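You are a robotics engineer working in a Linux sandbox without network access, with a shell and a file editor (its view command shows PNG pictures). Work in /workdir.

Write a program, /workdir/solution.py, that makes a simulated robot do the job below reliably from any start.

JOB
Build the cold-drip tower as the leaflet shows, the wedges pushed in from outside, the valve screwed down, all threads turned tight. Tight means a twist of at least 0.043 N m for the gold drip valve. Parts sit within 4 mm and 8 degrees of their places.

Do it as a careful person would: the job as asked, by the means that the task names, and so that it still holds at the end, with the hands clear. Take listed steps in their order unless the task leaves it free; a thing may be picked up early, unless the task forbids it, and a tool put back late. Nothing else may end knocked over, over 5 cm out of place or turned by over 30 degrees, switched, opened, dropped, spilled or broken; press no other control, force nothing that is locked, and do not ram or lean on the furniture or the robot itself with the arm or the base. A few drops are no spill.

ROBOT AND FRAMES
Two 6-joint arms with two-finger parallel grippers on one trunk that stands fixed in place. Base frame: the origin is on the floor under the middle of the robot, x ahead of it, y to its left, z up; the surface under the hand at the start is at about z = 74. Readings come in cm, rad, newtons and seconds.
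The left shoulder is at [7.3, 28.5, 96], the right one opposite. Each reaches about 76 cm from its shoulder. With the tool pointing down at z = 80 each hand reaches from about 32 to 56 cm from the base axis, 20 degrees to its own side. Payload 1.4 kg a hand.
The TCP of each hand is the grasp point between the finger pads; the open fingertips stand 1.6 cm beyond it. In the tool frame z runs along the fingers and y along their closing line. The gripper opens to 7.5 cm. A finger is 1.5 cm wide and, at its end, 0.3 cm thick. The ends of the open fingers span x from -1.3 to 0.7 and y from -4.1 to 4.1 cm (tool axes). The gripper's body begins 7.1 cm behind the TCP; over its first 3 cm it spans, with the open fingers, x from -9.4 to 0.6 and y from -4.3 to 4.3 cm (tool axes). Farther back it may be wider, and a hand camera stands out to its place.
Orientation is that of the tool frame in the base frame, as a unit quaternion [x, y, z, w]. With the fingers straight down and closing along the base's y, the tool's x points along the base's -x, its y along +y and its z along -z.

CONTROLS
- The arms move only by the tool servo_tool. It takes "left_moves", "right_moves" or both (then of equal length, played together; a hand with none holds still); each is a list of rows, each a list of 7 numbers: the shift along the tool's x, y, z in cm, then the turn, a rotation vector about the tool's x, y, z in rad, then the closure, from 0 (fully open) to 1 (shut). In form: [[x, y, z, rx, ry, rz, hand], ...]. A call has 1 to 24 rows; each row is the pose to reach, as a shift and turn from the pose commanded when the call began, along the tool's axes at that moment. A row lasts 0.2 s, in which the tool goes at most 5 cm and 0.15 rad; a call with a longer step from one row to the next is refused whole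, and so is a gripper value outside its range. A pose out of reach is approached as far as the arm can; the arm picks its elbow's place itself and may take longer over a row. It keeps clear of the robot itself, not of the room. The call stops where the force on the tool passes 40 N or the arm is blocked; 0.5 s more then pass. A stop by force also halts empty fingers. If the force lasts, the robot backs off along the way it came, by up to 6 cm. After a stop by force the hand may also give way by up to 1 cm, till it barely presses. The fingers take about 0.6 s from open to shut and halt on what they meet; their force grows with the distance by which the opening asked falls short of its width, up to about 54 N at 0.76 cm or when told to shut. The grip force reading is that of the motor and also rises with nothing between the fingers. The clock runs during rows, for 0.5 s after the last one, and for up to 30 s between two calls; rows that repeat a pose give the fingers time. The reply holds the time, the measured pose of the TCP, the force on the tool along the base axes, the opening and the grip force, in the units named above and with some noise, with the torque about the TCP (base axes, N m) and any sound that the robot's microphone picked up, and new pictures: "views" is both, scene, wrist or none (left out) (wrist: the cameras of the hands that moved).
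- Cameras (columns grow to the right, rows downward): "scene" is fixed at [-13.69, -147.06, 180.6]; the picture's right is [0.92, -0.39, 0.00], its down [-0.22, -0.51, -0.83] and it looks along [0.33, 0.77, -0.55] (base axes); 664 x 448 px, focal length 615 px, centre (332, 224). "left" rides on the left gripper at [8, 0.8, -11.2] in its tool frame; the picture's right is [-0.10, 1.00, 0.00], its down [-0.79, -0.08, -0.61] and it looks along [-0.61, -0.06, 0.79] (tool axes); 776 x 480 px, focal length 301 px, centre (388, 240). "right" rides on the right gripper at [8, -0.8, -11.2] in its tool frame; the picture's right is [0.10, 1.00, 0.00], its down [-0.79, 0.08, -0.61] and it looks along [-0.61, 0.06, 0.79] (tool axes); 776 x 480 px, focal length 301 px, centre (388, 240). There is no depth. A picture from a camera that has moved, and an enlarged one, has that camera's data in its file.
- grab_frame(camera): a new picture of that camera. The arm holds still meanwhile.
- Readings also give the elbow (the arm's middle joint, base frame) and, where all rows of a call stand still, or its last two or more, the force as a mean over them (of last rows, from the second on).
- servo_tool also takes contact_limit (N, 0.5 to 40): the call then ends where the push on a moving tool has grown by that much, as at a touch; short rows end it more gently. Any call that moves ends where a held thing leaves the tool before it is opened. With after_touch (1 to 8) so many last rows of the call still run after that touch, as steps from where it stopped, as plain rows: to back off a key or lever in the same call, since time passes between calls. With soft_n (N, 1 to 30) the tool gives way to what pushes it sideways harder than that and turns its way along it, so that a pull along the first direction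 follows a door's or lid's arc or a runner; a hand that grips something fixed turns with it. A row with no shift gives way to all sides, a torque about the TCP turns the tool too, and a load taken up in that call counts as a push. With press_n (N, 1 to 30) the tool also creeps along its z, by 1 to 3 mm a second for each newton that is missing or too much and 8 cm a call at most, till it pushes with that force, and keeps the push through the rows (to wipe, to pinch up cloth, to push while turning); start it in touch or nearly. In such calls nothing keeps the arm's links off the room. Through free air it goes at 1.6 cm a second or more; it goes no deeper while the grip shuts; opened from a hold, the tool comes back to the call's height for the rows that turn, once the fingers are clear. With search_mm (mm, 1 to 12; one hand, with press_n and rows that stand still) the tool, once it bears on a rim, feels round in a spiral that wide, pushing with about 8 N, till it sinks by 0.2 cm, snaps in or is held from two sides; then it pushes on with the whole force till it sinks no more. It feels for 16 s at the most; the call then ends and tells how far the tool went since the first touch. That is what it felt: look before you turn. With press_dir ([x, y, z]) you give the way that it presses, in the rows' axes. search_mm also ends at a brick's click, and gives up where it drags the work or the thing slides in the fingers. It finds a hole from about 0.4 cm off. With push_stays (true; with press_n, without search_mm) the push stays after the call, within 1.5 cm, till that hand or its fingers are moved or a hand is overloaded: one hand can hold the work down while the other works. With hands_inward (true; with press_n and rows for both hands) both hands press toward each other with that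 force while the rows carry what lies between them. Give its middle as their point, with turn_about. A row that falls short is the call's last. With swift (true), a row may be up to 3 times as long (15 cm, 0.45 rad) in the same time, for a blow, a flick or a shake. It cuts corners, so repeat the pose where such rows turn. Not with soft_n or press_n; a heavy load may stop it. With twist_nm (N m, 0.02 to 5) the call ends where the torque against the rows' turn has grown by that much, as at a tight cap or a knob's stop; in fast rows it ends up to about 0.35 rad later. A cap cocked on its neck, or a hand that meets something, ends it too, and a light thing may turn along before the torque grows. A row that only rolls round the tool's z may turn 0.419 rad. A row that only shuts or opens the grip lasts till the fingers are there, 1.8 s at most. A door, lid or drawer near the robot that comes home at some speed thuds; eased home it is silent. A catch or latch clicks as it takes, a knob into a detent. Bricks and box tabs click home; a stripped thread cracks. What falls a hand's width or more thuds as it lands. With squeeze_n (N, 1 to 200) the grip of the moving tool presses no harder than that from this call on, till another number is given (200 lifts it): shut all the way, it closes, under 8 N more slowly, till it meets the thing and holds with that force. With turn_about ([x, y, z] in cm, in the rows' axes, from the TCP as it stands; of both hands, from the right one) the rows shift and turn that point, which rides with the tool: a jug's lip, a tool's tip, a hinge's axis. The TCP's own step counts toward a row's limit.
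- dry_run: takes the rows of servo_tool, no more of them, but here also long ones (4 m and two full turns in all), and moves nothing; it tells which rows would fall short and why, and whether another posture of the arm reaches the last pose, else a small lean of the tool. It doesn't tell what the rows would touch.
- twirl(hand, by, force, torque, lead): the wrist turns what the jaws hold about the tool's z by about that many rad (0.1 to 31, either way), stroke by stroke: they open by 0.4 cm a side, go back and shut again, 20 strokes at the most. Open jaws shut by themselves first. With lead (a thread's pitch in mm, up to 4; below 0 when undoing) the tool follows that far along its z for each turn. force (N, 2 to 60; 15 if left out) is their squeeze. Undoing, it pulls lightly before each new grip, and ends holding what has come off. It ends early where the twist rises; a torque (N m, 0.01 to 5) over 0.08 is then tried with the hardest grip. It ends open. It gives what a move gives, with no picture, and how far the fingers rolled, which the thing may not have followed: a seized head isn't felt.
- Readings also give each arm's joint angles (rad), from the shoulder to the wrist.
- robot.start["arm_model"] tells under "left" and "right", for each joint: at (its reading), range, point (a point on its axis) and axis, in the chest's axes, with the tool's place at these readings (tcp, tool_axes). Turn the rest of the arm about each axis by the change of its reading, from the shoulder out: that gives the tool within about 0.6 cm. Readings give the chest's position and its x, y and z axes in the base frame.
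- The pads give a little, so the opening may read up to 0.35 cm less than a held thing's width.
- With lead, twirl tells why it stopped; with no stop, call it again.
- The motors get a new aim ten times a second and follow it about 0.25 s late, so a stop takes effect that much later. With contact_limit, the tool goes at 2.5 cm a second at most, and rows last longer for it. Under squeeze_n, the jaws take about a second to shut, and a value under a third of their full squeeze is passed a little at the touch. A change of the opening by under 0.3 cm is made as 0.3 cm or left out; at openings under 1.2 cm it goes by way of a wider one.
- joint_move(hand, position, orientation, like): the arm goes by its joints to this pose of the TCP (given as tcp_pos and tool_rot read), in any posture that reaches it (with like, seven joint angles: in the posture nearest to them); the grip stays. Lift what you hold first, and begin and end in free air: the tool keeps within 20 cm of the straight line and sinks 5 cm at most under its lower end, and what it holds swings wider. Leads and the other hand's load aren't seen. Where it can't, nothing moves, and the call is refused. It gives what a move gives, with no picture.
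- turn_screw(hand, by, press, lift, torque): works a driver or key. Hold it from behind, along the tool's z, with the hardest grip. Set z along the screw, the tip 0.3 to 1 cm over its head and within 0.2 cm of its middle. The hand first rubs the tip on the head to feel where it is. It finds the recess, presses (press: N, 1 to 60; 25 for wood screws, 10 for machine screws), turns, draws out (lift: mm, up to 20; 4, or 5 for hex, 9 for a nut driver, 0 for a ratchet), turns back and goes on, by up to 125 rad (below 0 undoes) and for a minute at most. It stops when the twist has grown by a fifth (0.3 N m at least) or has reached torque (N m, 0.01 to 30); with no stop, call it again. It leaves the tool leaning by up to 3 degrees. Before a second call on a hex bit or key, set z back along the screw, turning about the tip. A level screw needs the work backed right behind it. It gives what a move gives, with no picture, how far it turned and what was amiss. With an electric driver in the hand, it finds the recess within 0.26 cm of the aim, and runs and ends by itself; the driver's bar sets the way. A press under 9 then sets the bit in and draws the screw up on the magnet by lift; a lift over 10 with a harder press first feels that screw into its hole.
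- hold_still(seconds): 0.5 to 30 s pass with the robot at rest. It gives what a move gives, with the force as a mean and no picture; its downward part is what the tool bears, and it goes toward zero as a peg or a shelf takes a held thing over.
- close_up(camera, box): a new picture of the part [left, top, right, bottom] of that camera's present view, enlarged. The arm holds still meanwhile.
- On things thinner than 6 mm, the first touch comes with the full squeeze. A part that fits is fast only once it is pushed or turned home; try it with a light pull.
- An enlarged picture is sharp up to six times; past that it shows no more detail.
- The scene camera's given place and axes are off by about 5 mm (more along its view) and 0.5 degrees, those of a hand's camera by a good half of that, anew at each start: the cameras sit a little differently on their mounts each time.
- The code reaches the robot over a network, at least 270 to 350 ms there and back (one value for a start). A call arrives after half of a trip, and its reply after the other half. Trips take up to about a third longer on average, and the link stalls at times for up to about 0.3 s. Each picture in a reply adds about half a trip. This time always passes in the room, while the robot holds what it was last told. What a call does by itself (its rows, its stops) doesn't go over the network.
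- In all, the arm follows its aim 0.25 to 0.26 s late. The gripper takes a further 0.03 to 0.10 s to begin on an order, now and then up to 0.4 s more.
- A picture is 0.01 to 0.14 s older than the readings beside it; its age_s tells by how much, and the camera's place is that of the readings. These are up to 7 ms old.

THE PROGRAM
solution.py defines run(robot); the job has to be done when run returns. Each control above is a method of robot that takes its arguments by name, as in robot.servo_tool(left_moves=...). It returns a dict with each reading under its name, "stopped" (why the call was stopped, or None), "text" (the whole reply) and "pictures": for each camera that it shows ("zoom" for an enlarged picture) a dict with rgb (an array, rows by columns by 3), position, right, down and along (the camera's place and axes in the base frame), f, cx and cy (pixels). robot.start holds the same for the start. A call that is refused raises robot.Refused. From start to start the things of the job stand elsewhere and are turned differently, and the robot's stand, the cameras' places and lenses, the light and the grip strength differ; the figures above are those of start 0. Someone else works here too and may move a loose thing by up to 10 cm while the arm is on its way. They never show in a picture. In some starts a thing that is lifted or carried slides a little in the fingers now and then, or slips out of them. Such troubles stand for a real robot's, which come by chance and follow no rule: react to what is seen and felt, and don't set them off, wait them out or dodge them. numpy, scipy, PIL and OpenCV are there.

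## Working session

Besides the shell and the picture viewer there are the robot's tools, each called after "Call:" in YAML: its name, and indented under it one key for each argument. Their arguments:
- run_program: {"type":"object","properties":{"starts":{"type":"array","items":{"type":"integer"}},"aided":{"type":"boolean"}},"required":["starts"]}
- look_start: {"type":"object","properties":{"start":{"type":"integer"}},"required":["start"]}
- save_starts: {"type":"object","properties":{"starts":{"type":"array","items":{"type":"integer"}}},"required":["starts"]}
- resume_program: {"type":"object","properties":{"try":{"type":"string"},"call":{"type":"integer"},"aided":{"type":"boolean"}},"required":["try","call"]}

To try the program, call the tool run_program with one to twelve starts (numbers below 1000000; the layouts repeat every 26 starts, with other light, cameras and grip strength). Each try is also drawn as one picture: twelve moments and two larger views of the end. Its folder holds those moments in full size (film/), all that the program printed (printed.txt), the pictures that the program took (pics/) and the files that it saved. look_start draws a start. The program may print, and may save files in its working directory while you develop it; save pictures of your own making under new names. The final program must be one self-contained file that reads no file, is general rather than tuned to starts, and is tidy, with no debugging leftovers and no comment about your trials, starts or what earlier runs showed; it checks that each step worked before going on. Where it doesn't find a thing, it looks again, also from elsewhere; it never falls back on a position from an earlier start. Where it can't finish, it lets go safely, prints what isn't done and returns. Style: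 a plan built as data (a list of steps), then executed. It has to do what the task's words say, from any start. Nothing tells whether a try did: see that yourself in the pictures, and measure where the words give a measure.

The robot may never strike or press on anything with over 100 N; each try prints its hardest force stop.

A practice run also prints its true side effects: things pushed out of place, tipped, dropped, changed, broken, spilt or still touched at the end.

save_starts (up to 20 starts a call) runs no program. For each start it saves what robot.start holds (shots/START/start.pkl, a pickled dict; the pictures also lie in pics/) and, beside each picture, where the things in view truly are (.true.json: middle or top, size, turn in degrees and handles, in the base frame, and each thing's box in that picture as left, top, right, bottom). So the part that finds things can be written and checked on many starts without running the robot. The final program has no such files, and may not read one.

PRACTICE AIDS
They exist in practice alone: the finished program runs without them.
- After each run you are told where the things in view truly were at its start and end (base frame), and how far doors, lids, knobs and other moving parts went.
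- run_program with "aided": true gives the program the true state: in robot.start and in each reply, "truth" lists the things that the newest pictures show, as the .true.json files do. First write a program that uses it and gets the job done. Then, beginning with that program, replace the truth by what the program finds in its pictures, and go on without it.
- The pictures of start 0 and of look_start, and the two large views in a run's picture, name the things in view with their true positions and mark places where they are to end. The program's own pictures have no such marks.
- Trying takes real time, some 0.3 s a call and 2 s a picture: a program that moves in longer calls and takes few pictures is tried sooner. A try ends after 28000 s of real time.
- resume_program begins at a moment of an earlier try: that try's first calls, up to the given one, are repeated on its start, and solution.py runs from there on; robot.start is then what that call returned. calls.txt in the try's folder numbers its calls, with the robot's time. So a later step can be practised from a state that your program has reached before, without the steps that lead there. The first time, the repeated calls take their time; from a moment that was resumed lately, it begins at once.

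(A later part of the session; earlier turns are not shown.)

```bash
cd /workdir && cat src/65_handling.py
```

```text
# ---------------------------------------------------------------- picking and placing

def obstacles(world, *without):
    return {thing: thing.pose for thing in world.things if thing not in without}


def clear_of(arm, space, tool, directions, least=0.0):
    """The nearest pose that is well clear of everything, by the roomiest straight way from a tool pose along one of some directions."""
    distances, best = np.arange(0, 16.1, 1.0), (-np.inf, tool)
    for rank, direction in enumerate(directions):
        tools = np.array([shifted(tool, distance * direction) for distance in distances])
        joints = arm.solve(tools)
        margin, room = arm.margin(joints), space.clearance(np.nan_to_num(joints))
        fine = np.cumprod((margin > min(0.02, margin[0] - 0.01)) & (room > min(room[0], 0.6) - 0.2))
        risk = np.cumsum(0.5 * np.exp(-np.maximum(room, 0) / 0.45) * (distances > 0))
        merit = np.minimum(room, 2.5) - risk - 0.02 * distances - 0.3 * np.maximum(least - distances, 0) - 0.25 * min(rank, 2)
        merit -= 99 * (1 - fine) + 2 * (room < 1)
        best = max(best, (merit.max(), tools[merit.argmax()]), key=lambda option: option[0])
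    return best[1]


def back_away(arm, least=0.0):
    """Draws a hand, with what it holds, straight back from what is near it."""
    for directions, distance in (([Z] if arm.held else [-arm.pose[:3, 2]], least), ([Z, -arm.pose[:3, 2], *level_ways(arm.pose)], 0)):
        goal = clear_of(arm, space_for(arm), arm.pose, directions, distance)
        if np.linalg.norm(difference(goal, arm.pose)) > 0.5:
            arm.glide(goal, 5.0, free=False)


def take_bearings(arm, besides=()):
    """Makes sure of where a hand is by the things that its camera sees; gives that view."""
    view = arm.world.picture(arm.camera)
    if not arm.world.landmarks(view, besides=besides):
        arm.tool.unsettle(0.015)
        arm.world.landmarks(view, besides=besides)
    return view


def sight(world, camera, thing):
    """Finds a thing near its believed place; a loose thing that is not there is forgotten."""
    for eye in (camera, world.scene):
        view = world.picture(eye, thing.surroundings())
        seen, loose = world.follow(view, thing, (1.5, 4, 9)), thing not in world.placed.values()
        if seen is not None:
            break
    if not seen or loose and world.misread(view, thing):
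        if loose:
            world.forget(thing)
        raise Trouble(f'the {thing.kind} is not where it was')


def find_tower(world):
    """Makes sure that the tower stands where it is believed to."""
    base = world.placed['base']
    before, cameras = base.pose, [world.left.camera, world.right.camera, world.scene]
    if not any(world.follow(world.picture(camera, base.surroundings(8)), base, (1, 5, 25)) for camera in cameras):
        raise Trouble('the tower is not to be seen')
    if np.linalg.norm(difference(base.pose, before) * (1, 1, 1, 10, 10, 10)) > 1:
        raise Trouble('the tower has moved')


def roll_call(world, view, part):
    """Makes sure that the things around a part are where they were; one that was moved may now be in the hand's way."""
    views, base = [view], world.placed.get('base')
    for thing in world.things:
        missed_in_vain = np.linalg.norm(thing.middle - world.last_seen.get(thing.kind, 0)) < 1.5
        if thing is part or thing.parent or thing.kind in ('leaflet', 'rest') or missed_in_vain or not thing.certain:
            continue
        if np.linalg.norm((thing.middle - part.middle)[:2]) < 38:
            best = max(world.evidence(view, thing) for view in views)
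            if best < 0.48 and not any(view.shows(view.project(thing.corners)[0]).all() for view in views[1:]):
                views.append(world.picture(world.scene, thing.surroundings(), 3.0))
                best = max(best, world.evidence(views[-1], thing))
            if 0 <= best < 0.42 and thing is base:
                find_tower(world)
            elif 0 <= best < 0.42:
                world.forget(thing)
                raise Trouble(f'the {thing.kind} has been moved')


def steer(arm, frame, goal, look, weights, tries, free=True):
    """Moves an arm until a frame that rides on it is at a goal, and looks after each move; tells whether it got there."""
    for _ in range(tries):
        error = difference(goal(), frame.pose)
        if np.abs(weights @ error).max() > 5 and np.linalg.norm(error * (1, 1, 1, 10, 10, 10)) > 0.7:
            arm.glide(goal() @ inverse(frame.pose) @ arm.pose, 3.0, free)
        else:
            arm.trim(error, frame.pose[:3, 3], weights, free)
        look()
        if np.abs(weights @ difference(goal(), frame.pose)).max() < 1:
            return True
    return False


def tolerances(across, along, lean, yaw, way=Z):
    """Weights that bring an error of a pose below one where it is within these bounds."""
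    return block_diag(np.eye(3) / across + np.outer(way, way) * (1 / along - 1 / across), np.diag([1 / lean, 1 / lean, 1 / yaw]))


def reach_for(arm, thing, grasp, opening):
    """Brings the open fingers around a thing."""
    world, tool = arm.world, thing.pose @ grasp.tool
    make_room(arm, arm.solve(tool))
    arm.grip(opening)
    travel(arm, arm.solve(clear_of(arm, space_for(arm), tool, [-tool[:3, 2]], least=8.0)))
    roll_call(world, take_bearings(arm, [thing]), thing)
    sight(world, arm.camera, thing)
    for distance, across, tries, most in ((STANDOFF, 0.5, 1, 2.0), (2.2, 0.25, 3, 0.55), (0.0, 0.16, 4, 0.5)):
        if distance < np.linalg.norm(difference(thing.pose @ grasp.tool, arm.pose)[:3]) - 1 or not distance:
            steer(arm, arm.tool, lambda: backed(thing.pose @ grasp.tool, distance), lambda: sight(world, arm.camera, thing),
                  tolerances(across, across, 0.03, 0.03), tries)
            if np.linalg.norm(difference(backed(thing.pose @ grasp.tool, distance), arm.pose)[:3]) > most:
                raise Trouble(f'the fingers do not get to the {thing.kind}')


def close_on(arm, thing, grasp, squeeze):
    arm.grip(0.0, squeeze)
    if abs(arm.opening + 0.1 - grasp.width) > 0.5:
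        arm.grip(opening_for(grasp))
        thing.loosen(doubt(0.5, 0.05))
        raise Trouble(f'the fingers missed the {thing.kind}')


def pick(thing, move):
    """Takes a thing and lifts it clear."""
    arm, grasp = move.arm, move.grasp
    thing.local = thing.local @ move.turn
    reach_for(arm, thing, grasp, opening_for(grasp))
    close_on(arm, thing, grasp, SQUEEZES.get(thing.kind, 25))
    thing.attach(arm.tool)
    thing.local = shifted(thing.local, -(thing.local @ grasp.tool)[1, 3] * Y)
    thing.loosen(doubt(0.1, 0.02, yaw=0.35 if grasp.rough else 0.02, pivot=arm.pose[:3, 3] - thing.pose[:3, 3]))
    arm.held, arm.hold = thing, grasp
    arm.glide(shifted(arm.pose, 3 * Z), 3.0, free=False)
    back_away(arm)
    see_held(arm)


def may_have_slid(arm):
    arm.held.loosen(doubt(0.025, 0.004, pivot=arm.pose[:3, 3] - arm.held.pose[:3, 3]))


def see_held(arm):
    """Measures how a thing sits in the fingers."""
    may_have_slid(arm)
    arm.world.follow(arm.world.picture(arm.camera, arm.held.corners), arm.held)


def vantages(arm, focus):
    """Postures, and their camera poses, from which a point shows clear of the fingers."""
    joints = np.random.default_rng(1).uniform((-1.9, -0.8, -1.0, -2.6, -1.3, -1.9), (1.9, 1.6, 1.35, -0.2, 1.3, 1.9), (30000, 6))
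    joints[0] = arm.joints
    cameras = arm.tool.outer @ chain(joints)[:, 6] @ arm.camera.local
    rays = focus - cameras[:, :3, 3]
    right, down, ahead = (rays[:, None] @ cameras[:, :3, :3])[:, 0].T
    distance = np.linalg.norm(rays, axis=1)
    dip = -rays[:, 2] / distance
    usable = (distance > 17) & (distance < 48) & (dip > 0.14) & (dip < 0.75) & (np.abs(right) < ahead - 6) & (down > 5 - 0.78 * ahead)
    usable &= (down < -0.15 * ahead - 3) | (down < 0.1 * ahead) & (np.abs(right) > 0.35 * ahead + 5)
    return joints[usable], cameras[usable]


def promise(view, shape, where, foci):
    """The information about a shape's pose, about the middle of some points, that close pictures of these would give."""
    points, tangents, length = view.edges(shape, where, gap=2.0, most=120)
    near = cdist(carry(where, points), foci).min(1) < 6
    if near.sum() < 4:
        return np.zeros((6, 6))
    slope = view.normals(shape, where, points[near], tangents[near])[2]
    slope[:, 3:6] += cross(where[:3, 3] - foci.mean(0), slope[:, :3])
    blur = 0.15 + 0.025 * view.focal / np.linalg.norm(foci.mean(0) - view.camera[:3, 3])
    return size_aside(slope.T @ slope * min(length / len(points), 25 / near.sum()) / blur ** 2)


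def watch_from_aside(arm, foci, part, entry, supports, postures):
    """Takes an arm's camera to where it best measures a part, at an entry pose, against its supports.

    The other arm is going to pass the postures.  Tells whether there is such a place."""
    world, busy, focus = arm.world, arm.world.other(arm), foci.mean(0)
    joints, cameras = vantages(arm, focus)
    centres, radii = busy.balls(postures[-1])
    ray = unit(focus - carry(busy.tool.outer @ chain(postures[-1])[0, 6], busy.camera.local[:3, 3]))
    rays = focus - cameras[:, :3, 3]
    merits = (np.linalg.norm(cross(ray, unit(rays) * (1, 1, 0)), axis=1) + 0.5) / np.sqrt(np.linalg.norm(rays, axis=1))
    merits *= np.exp(-0.06 * np.abs(joints - arm.joints).sum(1)) * (space_for(arm).clearance(joints, 4.0) > 3.5)
    known = np.linalg.inv(9 * part.doubt_from(supports[0], part.pose[:3, 3]) + doubt(0.1, 0.01))
    poses, options = {**obstacles(world), part: entry}, []
    for i in itertools.islice((i for i in np.argsort(-merits) if merits[i] and apart(arm, joints[i], busy, postures) > 7), 50):
        view = View(arm.camera.lens, cameras[i])
        view.balls, promises = np.column_stack([centres[0], np.maximum(radii, 0.3)]), []
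        for thing in (part, *supports):
            view.solids = [(other.shape, where) for other, where in poses.items() if other is not thing]
            promises.append(promise(view, thing.shape, poses[thing], foci))
        own, place = promises[0], sum(promises[1:]) + np.linalg.inv(doubt(0.3, 0.006))
        left = np.diag(np.linalg.inv(known + own @ np.linalg.solve(own + place, place)))
        options.append((left @ (1, 1, 0.5, 9, 9, 9 * (not part.shape.round)) / np.sqrt(merits[i]), i))
    for _, i in sorted(options)[:3]:
        try:
            travel(arm, joints[i])
            return True
        except Blocked:
            continue
    return False


class Seating:
    """Steers a part, which an arm holds, into a seat."""

    def __init__(self, arm, thing, seat):
        self.arm, self.seat, self.world, self.thing = arm, seat, arm.world, thing
        self.supports = [self.world.placed[name] for name in seat.on]
        self.cameras, self.offset, self.mouth = [arm.camera], np.zeros(3), seat.gates[0][0]
        self.near_enough = 0.45 if self.mouth > 2 and not seat.short else 0.3

    def goal(self, out, lift=0.0):
        return shifted(seat_pose(self.seat, self.world.poses(), out), self.offset + lift * Z)

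    def way(self):
        return self.goal(0)[:3, :3] @ self.seat.way

    def out(self):
        """How far the part still is from home."""
        return (self.thing.pose[:3, 3] - self.goal(0)[:3, 3]) @ self.way()

    def aside(self):
        """How far the part is from the line along which it is to go home."""
        return np.linalg.norm(cross(self.thing.pose[:3, 3] - self.goal(0)[:3, 3], self.way()))

    def tool_at(self, out, lift=0.0):
        return self.goal(out, lift) @ inverse(self.thing.local)

    def foci(self, out):
        """Where the part, some way out, meets each of its supports."""
        if self.seat.on == UPRIGHTS:
            return np.array([carry(support.pose @ self.seat.local, out * Z) for support in self.supports])
        return self.goal(out)[None, :3, 3]

    def look(self):
        """Measures the part and its supports in close views from each camera; tells whether the part was seen."""
        if self.arm.held:
            may_have_slid(self.arm)
        for support in self.supports:
            support.jostle()
        mouths = self.foci(min(self.out(), self.mouth))
        offset = self.thing.pose[:3, 3] + 1.5 * self.way() - mouths.mean(0)
        reach = np.vstack([np.eye(3), -np.eye(3)]) * (4.5 if self.supports else self.thing.shape.radius + 3)
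        supports_seen, part_seen = [], []
        for camera, mouth in itertools.product(self.cameras, mouths):
            view = self.world.picture(camera, np.vstack([mouth + reach, mouth + offset + reach]))
            supports_seen += [self.world.follow(view, support, (1,) if support.shape.clear else (1, 3)) for support in self.supports]
            steadied = self.arm.held and camera is not self.arm.camera and part_seen[0]
            part_seen.append(self.world.follow(view, self.thing, (1, 3) if steadied else (1, 3, 7)))
        if False in supports_seen and True not in supports_seen:
            find_tower(self.world)
        return True in part_seen

    def call_observer(self, observer, entry, postures):
        """Has a free hand's camera look on while the other arm passes some postures."""
        if watch_from_aside(observer, self.foci(self.mouth), self.thing, entry, self.supports, postures):
            take_bearings(observer, [self.thing])
            self.cameras += [observer.camera] * (observer.camera not in self.cameras)

    def approach(self):
        """Carries the part to near the seat's mouth, where both hands' cameras see it."""
        arm, world, seat, thing = self.arm, self.world, self.seat, self.thing
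        hold = arm.hold._replace(tool=inverse(thing.local))
        costs = giving_costs(arm, seat, world.poses(), obstacles(world, thing), [hold])[0]
        if costs.min() > 2 * TOO_COSTLY:
            raise Awkward(f'the {thing.kind} cannot go into its place as it is held')
        thing.local = thing.local @ inverse(turns_of(thing.kind)[costs.argmin()])
        hover = self.tool_at(self.mouth + 0.5, HOVER)
        start = clear_of(arm, Space(arm, obstacles(world, thing), load=load_of(arm)), hover, [Z, self.way(), -hover[:3, 2], *level_ways(hover)])
        postures = arm.solve(np.array([start, backed(self.tool_at(seat.short), STANDOFF), self.tool_at(seat.short), self.tool_at(self.mouth)]))
        postures = postures[np.isfinite(postures).all(1)]
        make_room(arm, postures)
        travel(arm, arm.solve(start))
        see_held(arm)
        roll_call(world, take_bearings(arm, [thing]), thing)
        self.look()
        if seat.on:
            self.call_observer(world.other(arm), self.goal(self.mouth + 0.3), postures)
            self.look()

    def weights(self, across, along):
        shape = self.thing.shape
        reach = max(shape.high[0], 2.5)
        lean = np.clip(across / max(reach, shape.high[2] / 2), 0.015, 0.05)
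        return tolerances(across, along, lean, 0.2 if shape.round else max(across / reach, 0.01), self.way())

    def go(self, out, across, along, tries, free, lift=0.0):
        return steer(self.arm, self.thing, lambda: self.goal(out, lift), self.look, self.weights(across, along), tries, free)

    def drop_through(self, gate, across, end, free):
        """Passes an upright gate by the shoulder alone, from a start on the slanted line along which that moves the part."""
        arm = self.arm
        slant = jacobian(arm.tool.outer @ arm.tool.frames, self.thing.pose[:3, 3])[:, 1]
        weights = self.weights(across, 0.2)
        weights[:, 2] += weights @ (np.eye(6)[2] - slant / slant[2])
        steer(arm, self.thing, lambda: nudged(self.goal(gate), 0.4 * slant / slant[2]), self.look, weights, 8, free)
        for beyond in (0.0, 0.0, 0.4):
            if not beyond or self.out() < gate - 0.07:
                arm.jog(np.eye(6)[1] * (end - beyond - self.out()) / slant[2], free=False)
                self.look()
            if self.out() < end + 0.25:
                return True
        return False

    def slide_through(self, gate, across, end, free):
        """Passes a level gate along the shelf that leads to it."""
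        self.go(gate + 0.4, 0.2, 0.25, 3, free, lift=0.45)
        self.go(gate + 0.3, across, 0.2, 6, free=False)
        return self.advance(end, across)

    def advance(self, out, across):
        """Goes on along the way, past guides that may touch; tells whether the part came along."""
        for stage in np.linspace(self.out(), out, 2 + int(abs(self.out() - out) / 3))[1:]:
            for _ in range(3):
                if self.out() > stage + 0.2:
                    self.go(stage, across, 0.1, 1, free=False)
        return self.out() < out + self.near_enough - 0.02 and self.aside() < 0.8

    def enter(self):
        """Lines the part up at each gate and moves it through; where it sticks, it draws back and tries a little aside."""
        gates, way = self.seat.gates, self.way()
        through = self.drop_through if way[2] > 0.9 else self.slide_through
        self.go(self.mouth + 0.5, 0.3, 0.4, 3, free=True, lift=HOVER)
        for (gate, across), end in zip(gates, [later + 0.4 for later, _ in gates[1:]] + [self.seat.short + 0.02]):
            for attempt in range(8):
                spread = min(across + 0.06, 0.16) * np.sqrt(max(attempt - 1, 0))
                self.offset = spread * turn(way * attempt * 2.4) @ unit(cross(way, np.ones(3)))
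                passed = through(gate, across, max(gate - 0.4, end), gate == self.mouth and not attempt) and self.advance(end, 0.15)
                if passed or not self.supports and self.out() < 0.8:
                    break
            else:
                raise Trouble(f'the {self.thing.kind} does not go into its place')
        self.offset = np.zeros(3)

    def look_from_aside(self):
        """Takes one hand's camera, and if need be the other's, to where it sees the part; tells whether one did."""
        for arm in (self.arm, self.world.other(self.arm)):
            self.call_observer(arm, self.thing.pose, self.world.other(arm).joints[None])
            if self.look():
                return True
        return False

    def check(self, short):
        """Makes sure that the part, once let go, sits in its seat or no more than some way short of it."""
        world, thing = self.world, self.thing
        if not (self.look() or self.supports and self.look_from_aside()):
            if thing not in world.placed.values():
                world.forget(thing)
            raise Trouble(f'the {thing.kind} is not to be seen in its place')
        error = difference(self.goal(np.clip(self.out(), 0, short)), thing.pose)
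        astray = abs(error[:3] @ self.way()) > self.near_enough + 0.02 or self.aside() > (0.7 if self.mouth > 2 else 0.35)
        if self.supports and astray or np.linalg.norm(error[3:5]) > 6 * DEG:
            raise Trouble(f'the {thing.kind} does not sit in its place')
        if len(self.supports) == 1 and not short:
            thing.slot = self.seat.local if thing.kind == 'upright' else None
            firmness = np.linalg.inv(doubt(0.08, 0.01, rise=0.02, yaw=1.0 if thing.shape.round else 0.02))
            slope = thing.slope(thing.pose[:3, 3]) - self.supports[0].slope(thing.pose[:3, 3])
            world.belief.update(slope, firmness, firmness @ error)


def let_go(arm, onto=None):
    thing, arm.held = arm.held, None
    arm.grip(opening_for(arm.hold, letting_go=True))
    thing.attach(onto)
    thing.loosen(doubt(0.12, 0.02))


def place(arm, seat):
    """Puts what an arm holds into a seat and draws the hand back."""
    world, thing, seating = arm.world, arm.held, Seating(arm, arm.held, seat)
    seating.approach()
    seating.enter()
    let_go(arm, world.placed['base'] if seat.on else None)
    back_away(arm)
    seating.check(1.4 * seat.short)
    if seat.on:
        world.placed[seat.name] = thing
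```

```bash
cd /workdir && cat src/45_arm.py src/90_plan.py
```

```text
# ---------------------------------------------------------------- an arm

FULL_OPENING = 7.5
WEIGHTS = {'base': 2.6, 'upright': 0.65, 'carafe': 0.6, 'short shelf': 0.5, 'long shelf': 0.55, 'brewing glass': 0.45, 'blue glass': 0.5}
FINGER_BACK = np.array([(0.65, 0.276, 1.6), (0.65, 0.759, -1.125), (0.65, 2.3, -4.8), (0.65, 2.3, -7.0)])
FINGER_PAD = np.array([(0.65, 0, 1.6), (-0.42, 0, 1.6), (-1.44, 0, 0.58), (-4.54, 0, -4.35)])


def both_fingers(points, opening):
    """Points of the finger on the tool's +y side, given from its pad, and their twins on the other."""
    points = np.array(points, float)
    points[..., 1] += opening / 2
    twins = points.copy()
    twins[..., 1] *= -1
    return np.concatenate([points, twins])


def balls(radius, xs, ys, zs):
    return [(x, y, z, radius) for x in xs for y in ys for z in zs]


def finger_balls():
    """Balls that fill a finger; those of the tip, which is steered by sight, may come closer to things."""
    result = []
    for z in (1.38, 0.7, 0.0, -0.8, -1.7, -2.7, -3.9, -5.9):
        radius = max(np.interp(-z, -FINGER_BACK[:, 2], FINGER_BACK[:, 1]) / 2, 0.22)
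        far = np.interp(-z, (-1.6, -0.6, 3.8, 5.1), (-0.45, -1.5, -5.5, -9.9))
        spared = np.interp(z, (-1.5, 0.7), (0, 0.4))
        result += balls(radius - spared, np.linspace(far + radius, 0.65 - radius, 2 + int(-far / (1 + radius))), [radius], [z])
    return np.array(result + balls(1.5, np.linspace(-8.4, -2.4, 4), [1.5], [-5.9]))


FINGER_BALLS = finger_balls()
PALM_BALLS = np.array(balls(1.2, np.linspace(-8.5, -0.5, 5), np.linspace(-3.6, 3.6, 5), [-7.4])
                      + balls(3.1, [-4.4], [0], np.linspace(-10.5, -18.5, 5)) + balls(1.5, [-8.3], [0], [-9.5])
                      + balls(0.7, np.linspace(-1, 6.5, 8), [0], [-12.3])
                      + balls(2.0, [8.4], [0], [-12.0]))
LINK_BALLS = {1: np.array(balls(4.2, [0], [0], np.linspace(0, 26.4, 6))),
              2: np.array(balls(3.8, np.linspace(4, 24.5, 6), [0], [6.0])),
              3: np.array(balls(3.6, [0], [0], [-3.0]) + balls(2.2, [4.8], [0], [-3.4]) + balls(2.0, [5.2, 8.1], [-1.2, 1.2], [-8.6, -6.1]))}


class Tool(Node):
    """The tool's frame.  The true joint angles differ from the read ones by an offset, by sag under the hand's weight,
    by play on the side the motor pulls to, and by a slack and a drift that fade over small and over large moves."""
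    MEANS = np.array([[0] * 6, [0, 0, 0, 1e-3, 0, 0], [2.7e-3, 1e-3, 1e-3, 1e-3, 2.5e-3, 2.5e-3], [0] * 6, [0] * 6], float)
    DEVIATIONS = np.array([[0.02, 0.03, 0.03, 0.06, 0.04, 0.06], [1e-6, 3e-4, 3e-4, 8e-4, 1e-3, 1e-3], [1e-3] * 6,
                           [1.5e-3, 1.5e-3, 1.5e-3, 2.5e-3, 2.5e-3, 2.5e-3], [1.5e-3] * 6])

    def __init__(self, belief, shoulder, reading):
        super().__init__(belief, shoulder, None, np.diag(self.DEVIATIONS.ravel() ** 2))
        self.errors, self.reading = self.MEANS.copy(), reading
        self.read(reading, np.zeros(6))

    @staticmethod
    def levers(joints, point=(-3.5, 0, -9.0)):
        """The lever about each joint of a weight at a point of the tool (the hand's own if left out), for rows of joint angles."""
        frames = chain(joints)
        arms = (frames[:, 6] @ (*point, 1))[:, None, :3] - frames[:, :6, :3, 3]
        return -cross(frames[:, range(6), :3, AXES].swapaxes(0, 1), arms)[..., 2]

    def read(self, reading, lag):
        moves = np.abs(reading - self.reading)
        kept = np.exp([-moves / 0.03 - 0.003, np.full(6, -moves.sum() / 1.5)])
        fading = slice(self.part.stop - 12, self.part.stop)
        slope = np.eye(len(self.belief.covariance))[fading] * kept.reshape(12, 1)
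        self.belief.replace(fading, slope, np.diag(((1 - kept ** 2) * self.DEVIATIONS[3:] ** 2).ravel()))
        self.errors[3:] *= kept
        self.reading, self.side = reading, np.tanh(lag / 0.004)
        self.causes = np.array([np.ones(6), self.levers(reading)[0], -self.side, np.ones(6), np.ones(6)])
        self.correct(np.zeros(30))

    def unsettle(self, angle):
        """Allows for more drift in the joints than usual."""
        drift = slice(self.part.stop - 6, self.part.stop)
        self.belief.covariance[drift, drift] += angle ** 2 * np.eye(6)

    def correct(self, step):
        self.errors += step.reshape(5, 6)
        self.joints = self.reading + (self.errors * self.causes).sum(0)
        self.frames = chain(self.joints)[0]
        self.local = self.frames[6]

    def own_slope(self, point):
        return np.tile(jacobian(self.outer @ self.frames, point), 5) * self.causes.ravel()

    def readings_for(self, joints):
        """What the motors will read at these true joint angles, play aside."""
        return joints - self.errors[0] - self.errors[1] * self.levers(joints) - self.errors[4]


class Arm:
    """One arm with its hand and camera.  It is steered by joint angles, with friction made up for."""
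    ROW_TIME, MOST_ROWS = 0.2, 24
    SCATTER = 0.002
    DRAG = np.array([(-6, -3, -9, -11.5, -12.5, -12), (6, -4, 3, 11.5, 12.5, 12)]) * 1e-3
    DRAG_PER_LEVER = np.array([0, 0.55, 0.35, 0.4, 0.5, 0]) * 1e-3
    STIFFNESS = np.array([8000, 8000, 8000, 1000, 1000, 1000])

    def __init__(self, world, side, start):
        self.world, self.side = world, side
        self.outward = 1 if side == 'left' else -1
        belief, reading = world.belief, read_joints(start, side)
        shoulder = Node(belief, None, pose((6, 30 * self.outward, 96)), np.diag(np.array([1.5, 0.6, 0.5, 0.01, 0.02, 0.005]) ** 2))
        self.nominal_shoulder = shoulder.pose
        self.tool = Tool(belief, shoulder, reading)
        self.nominal_mount = inverse(shoulder.pose @ chain(reading)[0, 6]) @ camera_pose(start['pictures'][side])
        self.camera = Camera(side, start['pictures'][side], belief, self.tool, self.nominal_mount, doubt(0.35, 0.004))
        self.aim, self.opening, self.closure = reading, start[side + '_width'], 0.0
        self.drag, self.snags = self.DRAG.copy(), []
        self.held, self.hold, self.push, self.twist = None, None, 0.0, 0.0

    @property
    def pose(self):
        return self.tool.pose

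    @property
    def joints(self):
        return self.tool.joints

    def friction(self, reading):
        """How far each joint trails its aim on the way down and on the way up, with what the hand holds or pushes down."""
        band = self.drag + np.outer((-1, 1), self.DRAG_PER_LEVER * np.abs(Tool.levers(reading)[0]))
        if self.held:
            band -= WEIGHTS.get(self.held.kind, 0.2) * Tool.levers(reading, carry(self.held.local, self.held.shape.middle)) / self.STIFFNESS
        return band + self.push * Tool.levers(reading, PAD) / self.STIFFNESS

    def resting_aim(self):
        """An aim at which the joints stay where they are."""
        band = self.friction(self.tool.reading)
        return self.tool.reading + np.clip(self.aim - self.tool.reading, *(0.65 * band + 0.35 * band.mean(0)))

    def read(self, reply):
        reading = read_joints(reply, self.side)
        self.tool.read(reading, self.aim - reading)
        self.opening, self.twist = reply[self.side + '_width'], reply[self.side + '_torque'][2]

    def read_picture(self, picture):
        """The camera's place in a picture tells the present readings."""
        reading = joints_for(inverse(self.nominal_shoulder) @ camera_pose(picture) @ inverse(self.nominal_mount))
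        self.tool.read(reading, self.aim - reading)

    def solve(self, tools):
        """True joint angles for tool poses in the room."""
        return joints_for(inverse(self.tool.outer) @ tools)

    def margin(self, joints):
        """How far rows of joint angles stay from the joints' limits and from a stretched elbow."""
        readings = self.tool.readings_for(np.nan_to_num(joints).reshape(-1, 6)).reshape(joints.shape)
        margin = np.minimum(np.minimum(readings - LOWEST, HIGHEST - readings).min(-1), (joints[..., 2] + 1.1) / 2)
        return np.nan_to_num(margin, nan=-1.0)

    def balls(self, joints, opening=None, load=None):
        """Centres, for each row of joint angles, and radii of balls that cover the load, the hand and the links."""
        frames = self.tool.outer @ chain(joints)
        hand = np.vstack([both_fingers(FINGER_BALLS, self.opening if opening is None else opening), PALM_BALLS])
        if load is not None:
            hand = np.vstack([np.pad(load, ((0, 0), (0, 1))), hand])
        groups = {6: hand, **LINK_BALLS}
        centres = [group[:, :3] @ frames[:, i, :3, :3].swapaxes(1, 2) + frames[:, i, None, :3, 3] for i, group in groups.items()]
        return np.hstack(centres), np.concatenate([group[:, 3] for group in groups.values()])

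    def resync(self):
        """Makes the commanded pose the read one."""
        self.aim = self.tool.reading
        here = self.nominal_shoulder @ chain(self.aim)[0, 6]
        try:
            self.world.call('joint_move', hand=self.side, position=here[:3, 3].tolist(),
                            orientation=Rotation.from_matrix(here[:3, :3]).as_quat().tolist())
        except self.world.robot.Refused:
            pass

    def send(self, aims, **options):
        """Commands rows of motor angles."""
        aims = np.vstack([self.aim, np.clip(aims, LOWEST + 0.004, HIGHEST - 0.004)])
        counts = np.ceil(row_lengths(aims, 4.8, 0.145) + 1e-9).astype(int)
        aims = np.vstack([np.linspace(a, b, n + 1)[1:] for a, b, n in zip(aims, aims[1:], counts)])
        for batch in np.array_split(aims, int(np.ceil(len(aims) / self.MOST_ROWS))):
            moves = inverse(chain(self.aim)[0, 6]) @ chain(batch)[:, 6]
            rows = [[*move[:3, 3].tolist(), *turn_of(move[:3, :3]).tolist(), self.closure] for move in moves]
            self.aim = batch[-1]
            reply = self.world.call('servo_tool', **{self.side + '_moves': rows}, **options)
            lag = self.aim - self.tool.reading
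            strain = np.abs(lag - np.clip(lag, *self.friction(self.tool.reading))).max()
            if reply['stopped'] or strain > 0.055:
                self.resync()
            if reply['stopped'] or strain > 0.18:
                raise Trouble(f"the {self.side} arm was stopped: {reply['stopped'] or 'it was held back'}")
            if self.has_lost_hold():
                raise Trouble(f'the {self.held.kind} has left the fingers')

    def has_lost_hold(self):
        return self.held is not None and self.opening < self.hold.width * 0.7 - 0.2

    def follow(self, path, free=True):
        """Moves through rows of true joint angles; in free air it learns the joints' friction from the move."""
        if np.isnan(path).any():
            raise Trouble(f'the {self.side} arm cannot reach there')
        tool, before = self.tool, self.tool.reading
        readings = tool.readings_for(np.vstack([tool.joints, path]))
        readings = readings[1:] - readings[0] + before
        aims, turning_point, way, resting = [], before, np.zeros(6), self.resting_aim()
        for row, (reading, ahead) in enumerate(zip([before, *readings], [readings[min(3, len(path) - 1)], *readings])):
            moved = ahead - turning_point
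            going = (np.abs(moved) > 0.001) | (moved * way > 0)
            way, turning_point = np.where(going, np.sign(moved), way), np.where(going, reading, turning_point)
            friction = self.friction(reading)
            pull = tool.errors[2] * (way - tool.side) + np.where(way > 0, friction[1], friction[0])
            aims.append(np.where(way == 0, resting, reading + pull + (friction.mean(0) - pull) * max(0.45 - 0.15 * row, 0)))
        self.send(aims + aims[-1:] * 2)
        if free:
            stuck = (tool.reading - before) * way < 0.001 + tool.errors[2] * (1 - way * tool.side)
            surprise = np.clip(self.aim - tool.reading + stuck * way * 0.003 - friction, -0.012, 0.012)
            self.drag = np.clip(self.drag + 0.3 * surprise * [way < 0, way > 0], self.DRAG - 0.012, self.DRAG + 0.012)

    def swing_to(self, joints):
        """Moves along a straight line in joint space, easing in and out."""
        length = row_lengths(np.linspace(self.joints, joints, 9), 3.6, 0.11).max() * 8
        for goal in np.linspace(self.joints, joints, int(length / 17) + 2)[1:]:
            self.follow(self.joints + eased(length / (int(length / 17) + 1)) * (goal - self.joints), free=False)

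    def line(self, start, goal, shares):
        """Joint angles at these shares of the straight way between two tool poses."""
        step = difference(goal, start)
        return self.solve(np.array([nudged(start, step * share) for share in np.ravel(shares)]))

    def glide(self, goal, speed=4.0, free=True):
        """Moves the tool along a straight line, in pieces of which each makes up for the error of the last."""
        start, step = self.pose, difference(goal, self.pose)
        length = max(np.linalg.norm(step[:3]), 25 * np.linalg.norm(step[3:]))
        if self.margin(self.line(start, goal, np.linspace(0.1, 1, 10))).min() < -0.12:
            raise Trouble(f'the {self.side} arm cannot reach there')
        pieces = int(length / 7) + 1
        for share in np.arange(1, pieces + 1) / pieces:
            self.follow(self.line(self.pose, nudged(start, step * share), eased(length / pieces / speed / self.ROW_TIME)), free)

    def circle(self, centre, angle, rise=0.0, free=True):
        """Swings the tool about the upright through a point, as far as the arm can; tells by what angle."""
        start, shares = self.pose, eased(abs(angle) / 0.125).ravel()
        path = self.solve(np.array([shifted(about(centre, Z * angle * share) @ start, rise * min(4 * share, 1) * Z) for share in shares]))
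        count = max(np.cumprod(self.margin(path) > 0.01).sum(), 1)
        self.follow(path[:count], free)
        return angle * shares[count - 1]

    def bear_down(self, force):
        """From now on the hand pushes down with this force on what it grips."""
        self.push = force
        self.send(np.linspace(self.aim, self.resting_aim(), 5)[1:])

    def jog(self, step, free=True):
        """Turns the joints by small angles."""
        count = 4 + int(np.abs(step).max() / 0.015)
        self.follow(self.joints + np.arange(1, count + 1)[:, None] / count * step, free)

    def trim(self, error, point, weights, free=True):
        """Makes a small nudge about a point with those joints whose scatter harms it least, as the weights judge an error."""
        slope, error = weights @ jacobian(self.tool.outer @ self.tool.frames, point), weights @ error
        room = self.tool.reading - np.array([LOWEST, HIGHEST]) + (self.friction(self.tool.reading) - [[0.004], [-0.004]])
        slopes = slope * SUBSETS[:, None]
        steps = np.linalg.solve(slopes.swapaxes(1, 2) @ slopes + 50 * np.eye(6), slopes.swapaxes(1, 2) @ error[:, None])[..., 0]
        steps = np.clip(np.sign(steps) * np.maximum(np.abs(steps), 0.0025) * SUBSETS, np.minimum(-room[0], 0), np.maximum(-room[1], 0))
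        costs = ((steps @ slope.T - error) ** 2).sum(1) + (slopes ** 2).sum((1, 2)) * self.SCATTER ** 2
        self.jog(steps[costs.argmin()], free)

    def grip(self, opening, squeeze=None):
        """Sets the fingers' opening; with a squeeze, they shut until they hold with that force."""
        self.closure = 1.0 if squeeze else float(np.clip(1 - opening / FULL_OPENING, 0, 1))
        self.send([self.resting_aim()] * (7 if squeeze else 4), **({'squeeze_n': squeeze} if squeeze else {}))


SUBSETS = np.array(list(itertools.product((0, 1), repeat=6)))[1:]


def row_lengths(joints, shift, angle):
    """The steps between rows of joint angles, as multiples of an allowed shift or turn of the tool."""
    tools = chain(joints)[:, 6]
    shifts = np.linalg.norm(np.diff(tools[:, :3, 3], axis=0), axis=1)
    cosines = ((tools[1:, :3, :3] * tools[:-1, :3, :3]).sum((1, 2)) - 1) / 2
    return np.maximum(shifts / shift, np.arccos(np.clip(cosines, -1, 1)) / angle)


def eased(rows):
    """Shares of a way that takes about that many rows at full speed, as a column."""
    count = int(np.ceil(rows)) + 2
    speeds = np.minimum(np.minimum(np.arange(1, count + 1), np.arange(count, 0, -1)), 3)
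    return (np.cumsum(speeds) / speeds.sum())[:, None]


# ---------------------------------------------------------------- the plan

Step = namedtuple('Step', 'name action arguments needed', defaults=((), True))
PLAN = [
    Step('look over the table', survey),
    Step('draw in what is out of reach', gather, needed=False),
    Step('choose the site', choose_site),
    Step('set the base', set_base),
    *[Step(name, fit_part, (name,)) for name in list(SEATS)[:10]],
    Step('first wedge', fit_part, ('first wedge',)),
    Step('press the first wedge home', press_wedge, ('first wedge',)),
    Step('second wedge', fit_part, ('second wedge',)),
    Step('press the second wedge home', press_wedge, ('second wedge',)),
    *[Step(name, fit_part, (name,)) for name in ('blue glass', 'lid', 'valve')],
    Step('screw the valve down', screw_down),
    Step('see to the first wedge', see_to_wedge, ('first wedge',)),
    Step('see to the second wedge', see_to_wedge, ('second wedge',)),
]
ATTEMPTS = 7


def recover(world):
    """Brings the hands into a state from which a step can begin anew, and notes the poses at which it went wrong."""
    for arm in world.arms:
        arm.snags.append(arm.pose)
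        if arm.has_lost_hold():
            world.forget(arm.held)
            arm.held = None
        back_away(arm, least=0 if arm.held else 8)
    find_lost(world)


def carry_out(world, step):
    """Tries a step until it has worked; tells whether it has."""
    for arm in world.arms:
        arm.snags.clear()
    for attempt in range(ATTEMPTS):
        try:
            if attempt:
                recover(world)
            step.action(world, *step.arguments)
            return True
        except (Trouble, world.robot.Refused, ValueError, IndexError) as trouble:
            print(f'{step.name}: {trouble}')
    return False


def clear_hand(world, arm):
    """Sets down what a hand holds and takes it away from the work."""
    if arm.held:
        put_down(arm)
    back_away(arm)
    park(arm)


def run(robot):
    world = World(robot)
    done = sum(1 for _ in itertools.takewhile(lambda step: carry_out(world, step) or not step.needed, PLAN))
    for arm in sorted(world.arms, key=lambda arm: not arm.held):
        carry_out(world, Step(f'clear the {arm.side} hand', clear_hand, (arm,)))
    if done < len(PLAN):
        print('Not done:', ', '.join(step.name for step in PLAN[done:]))
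```

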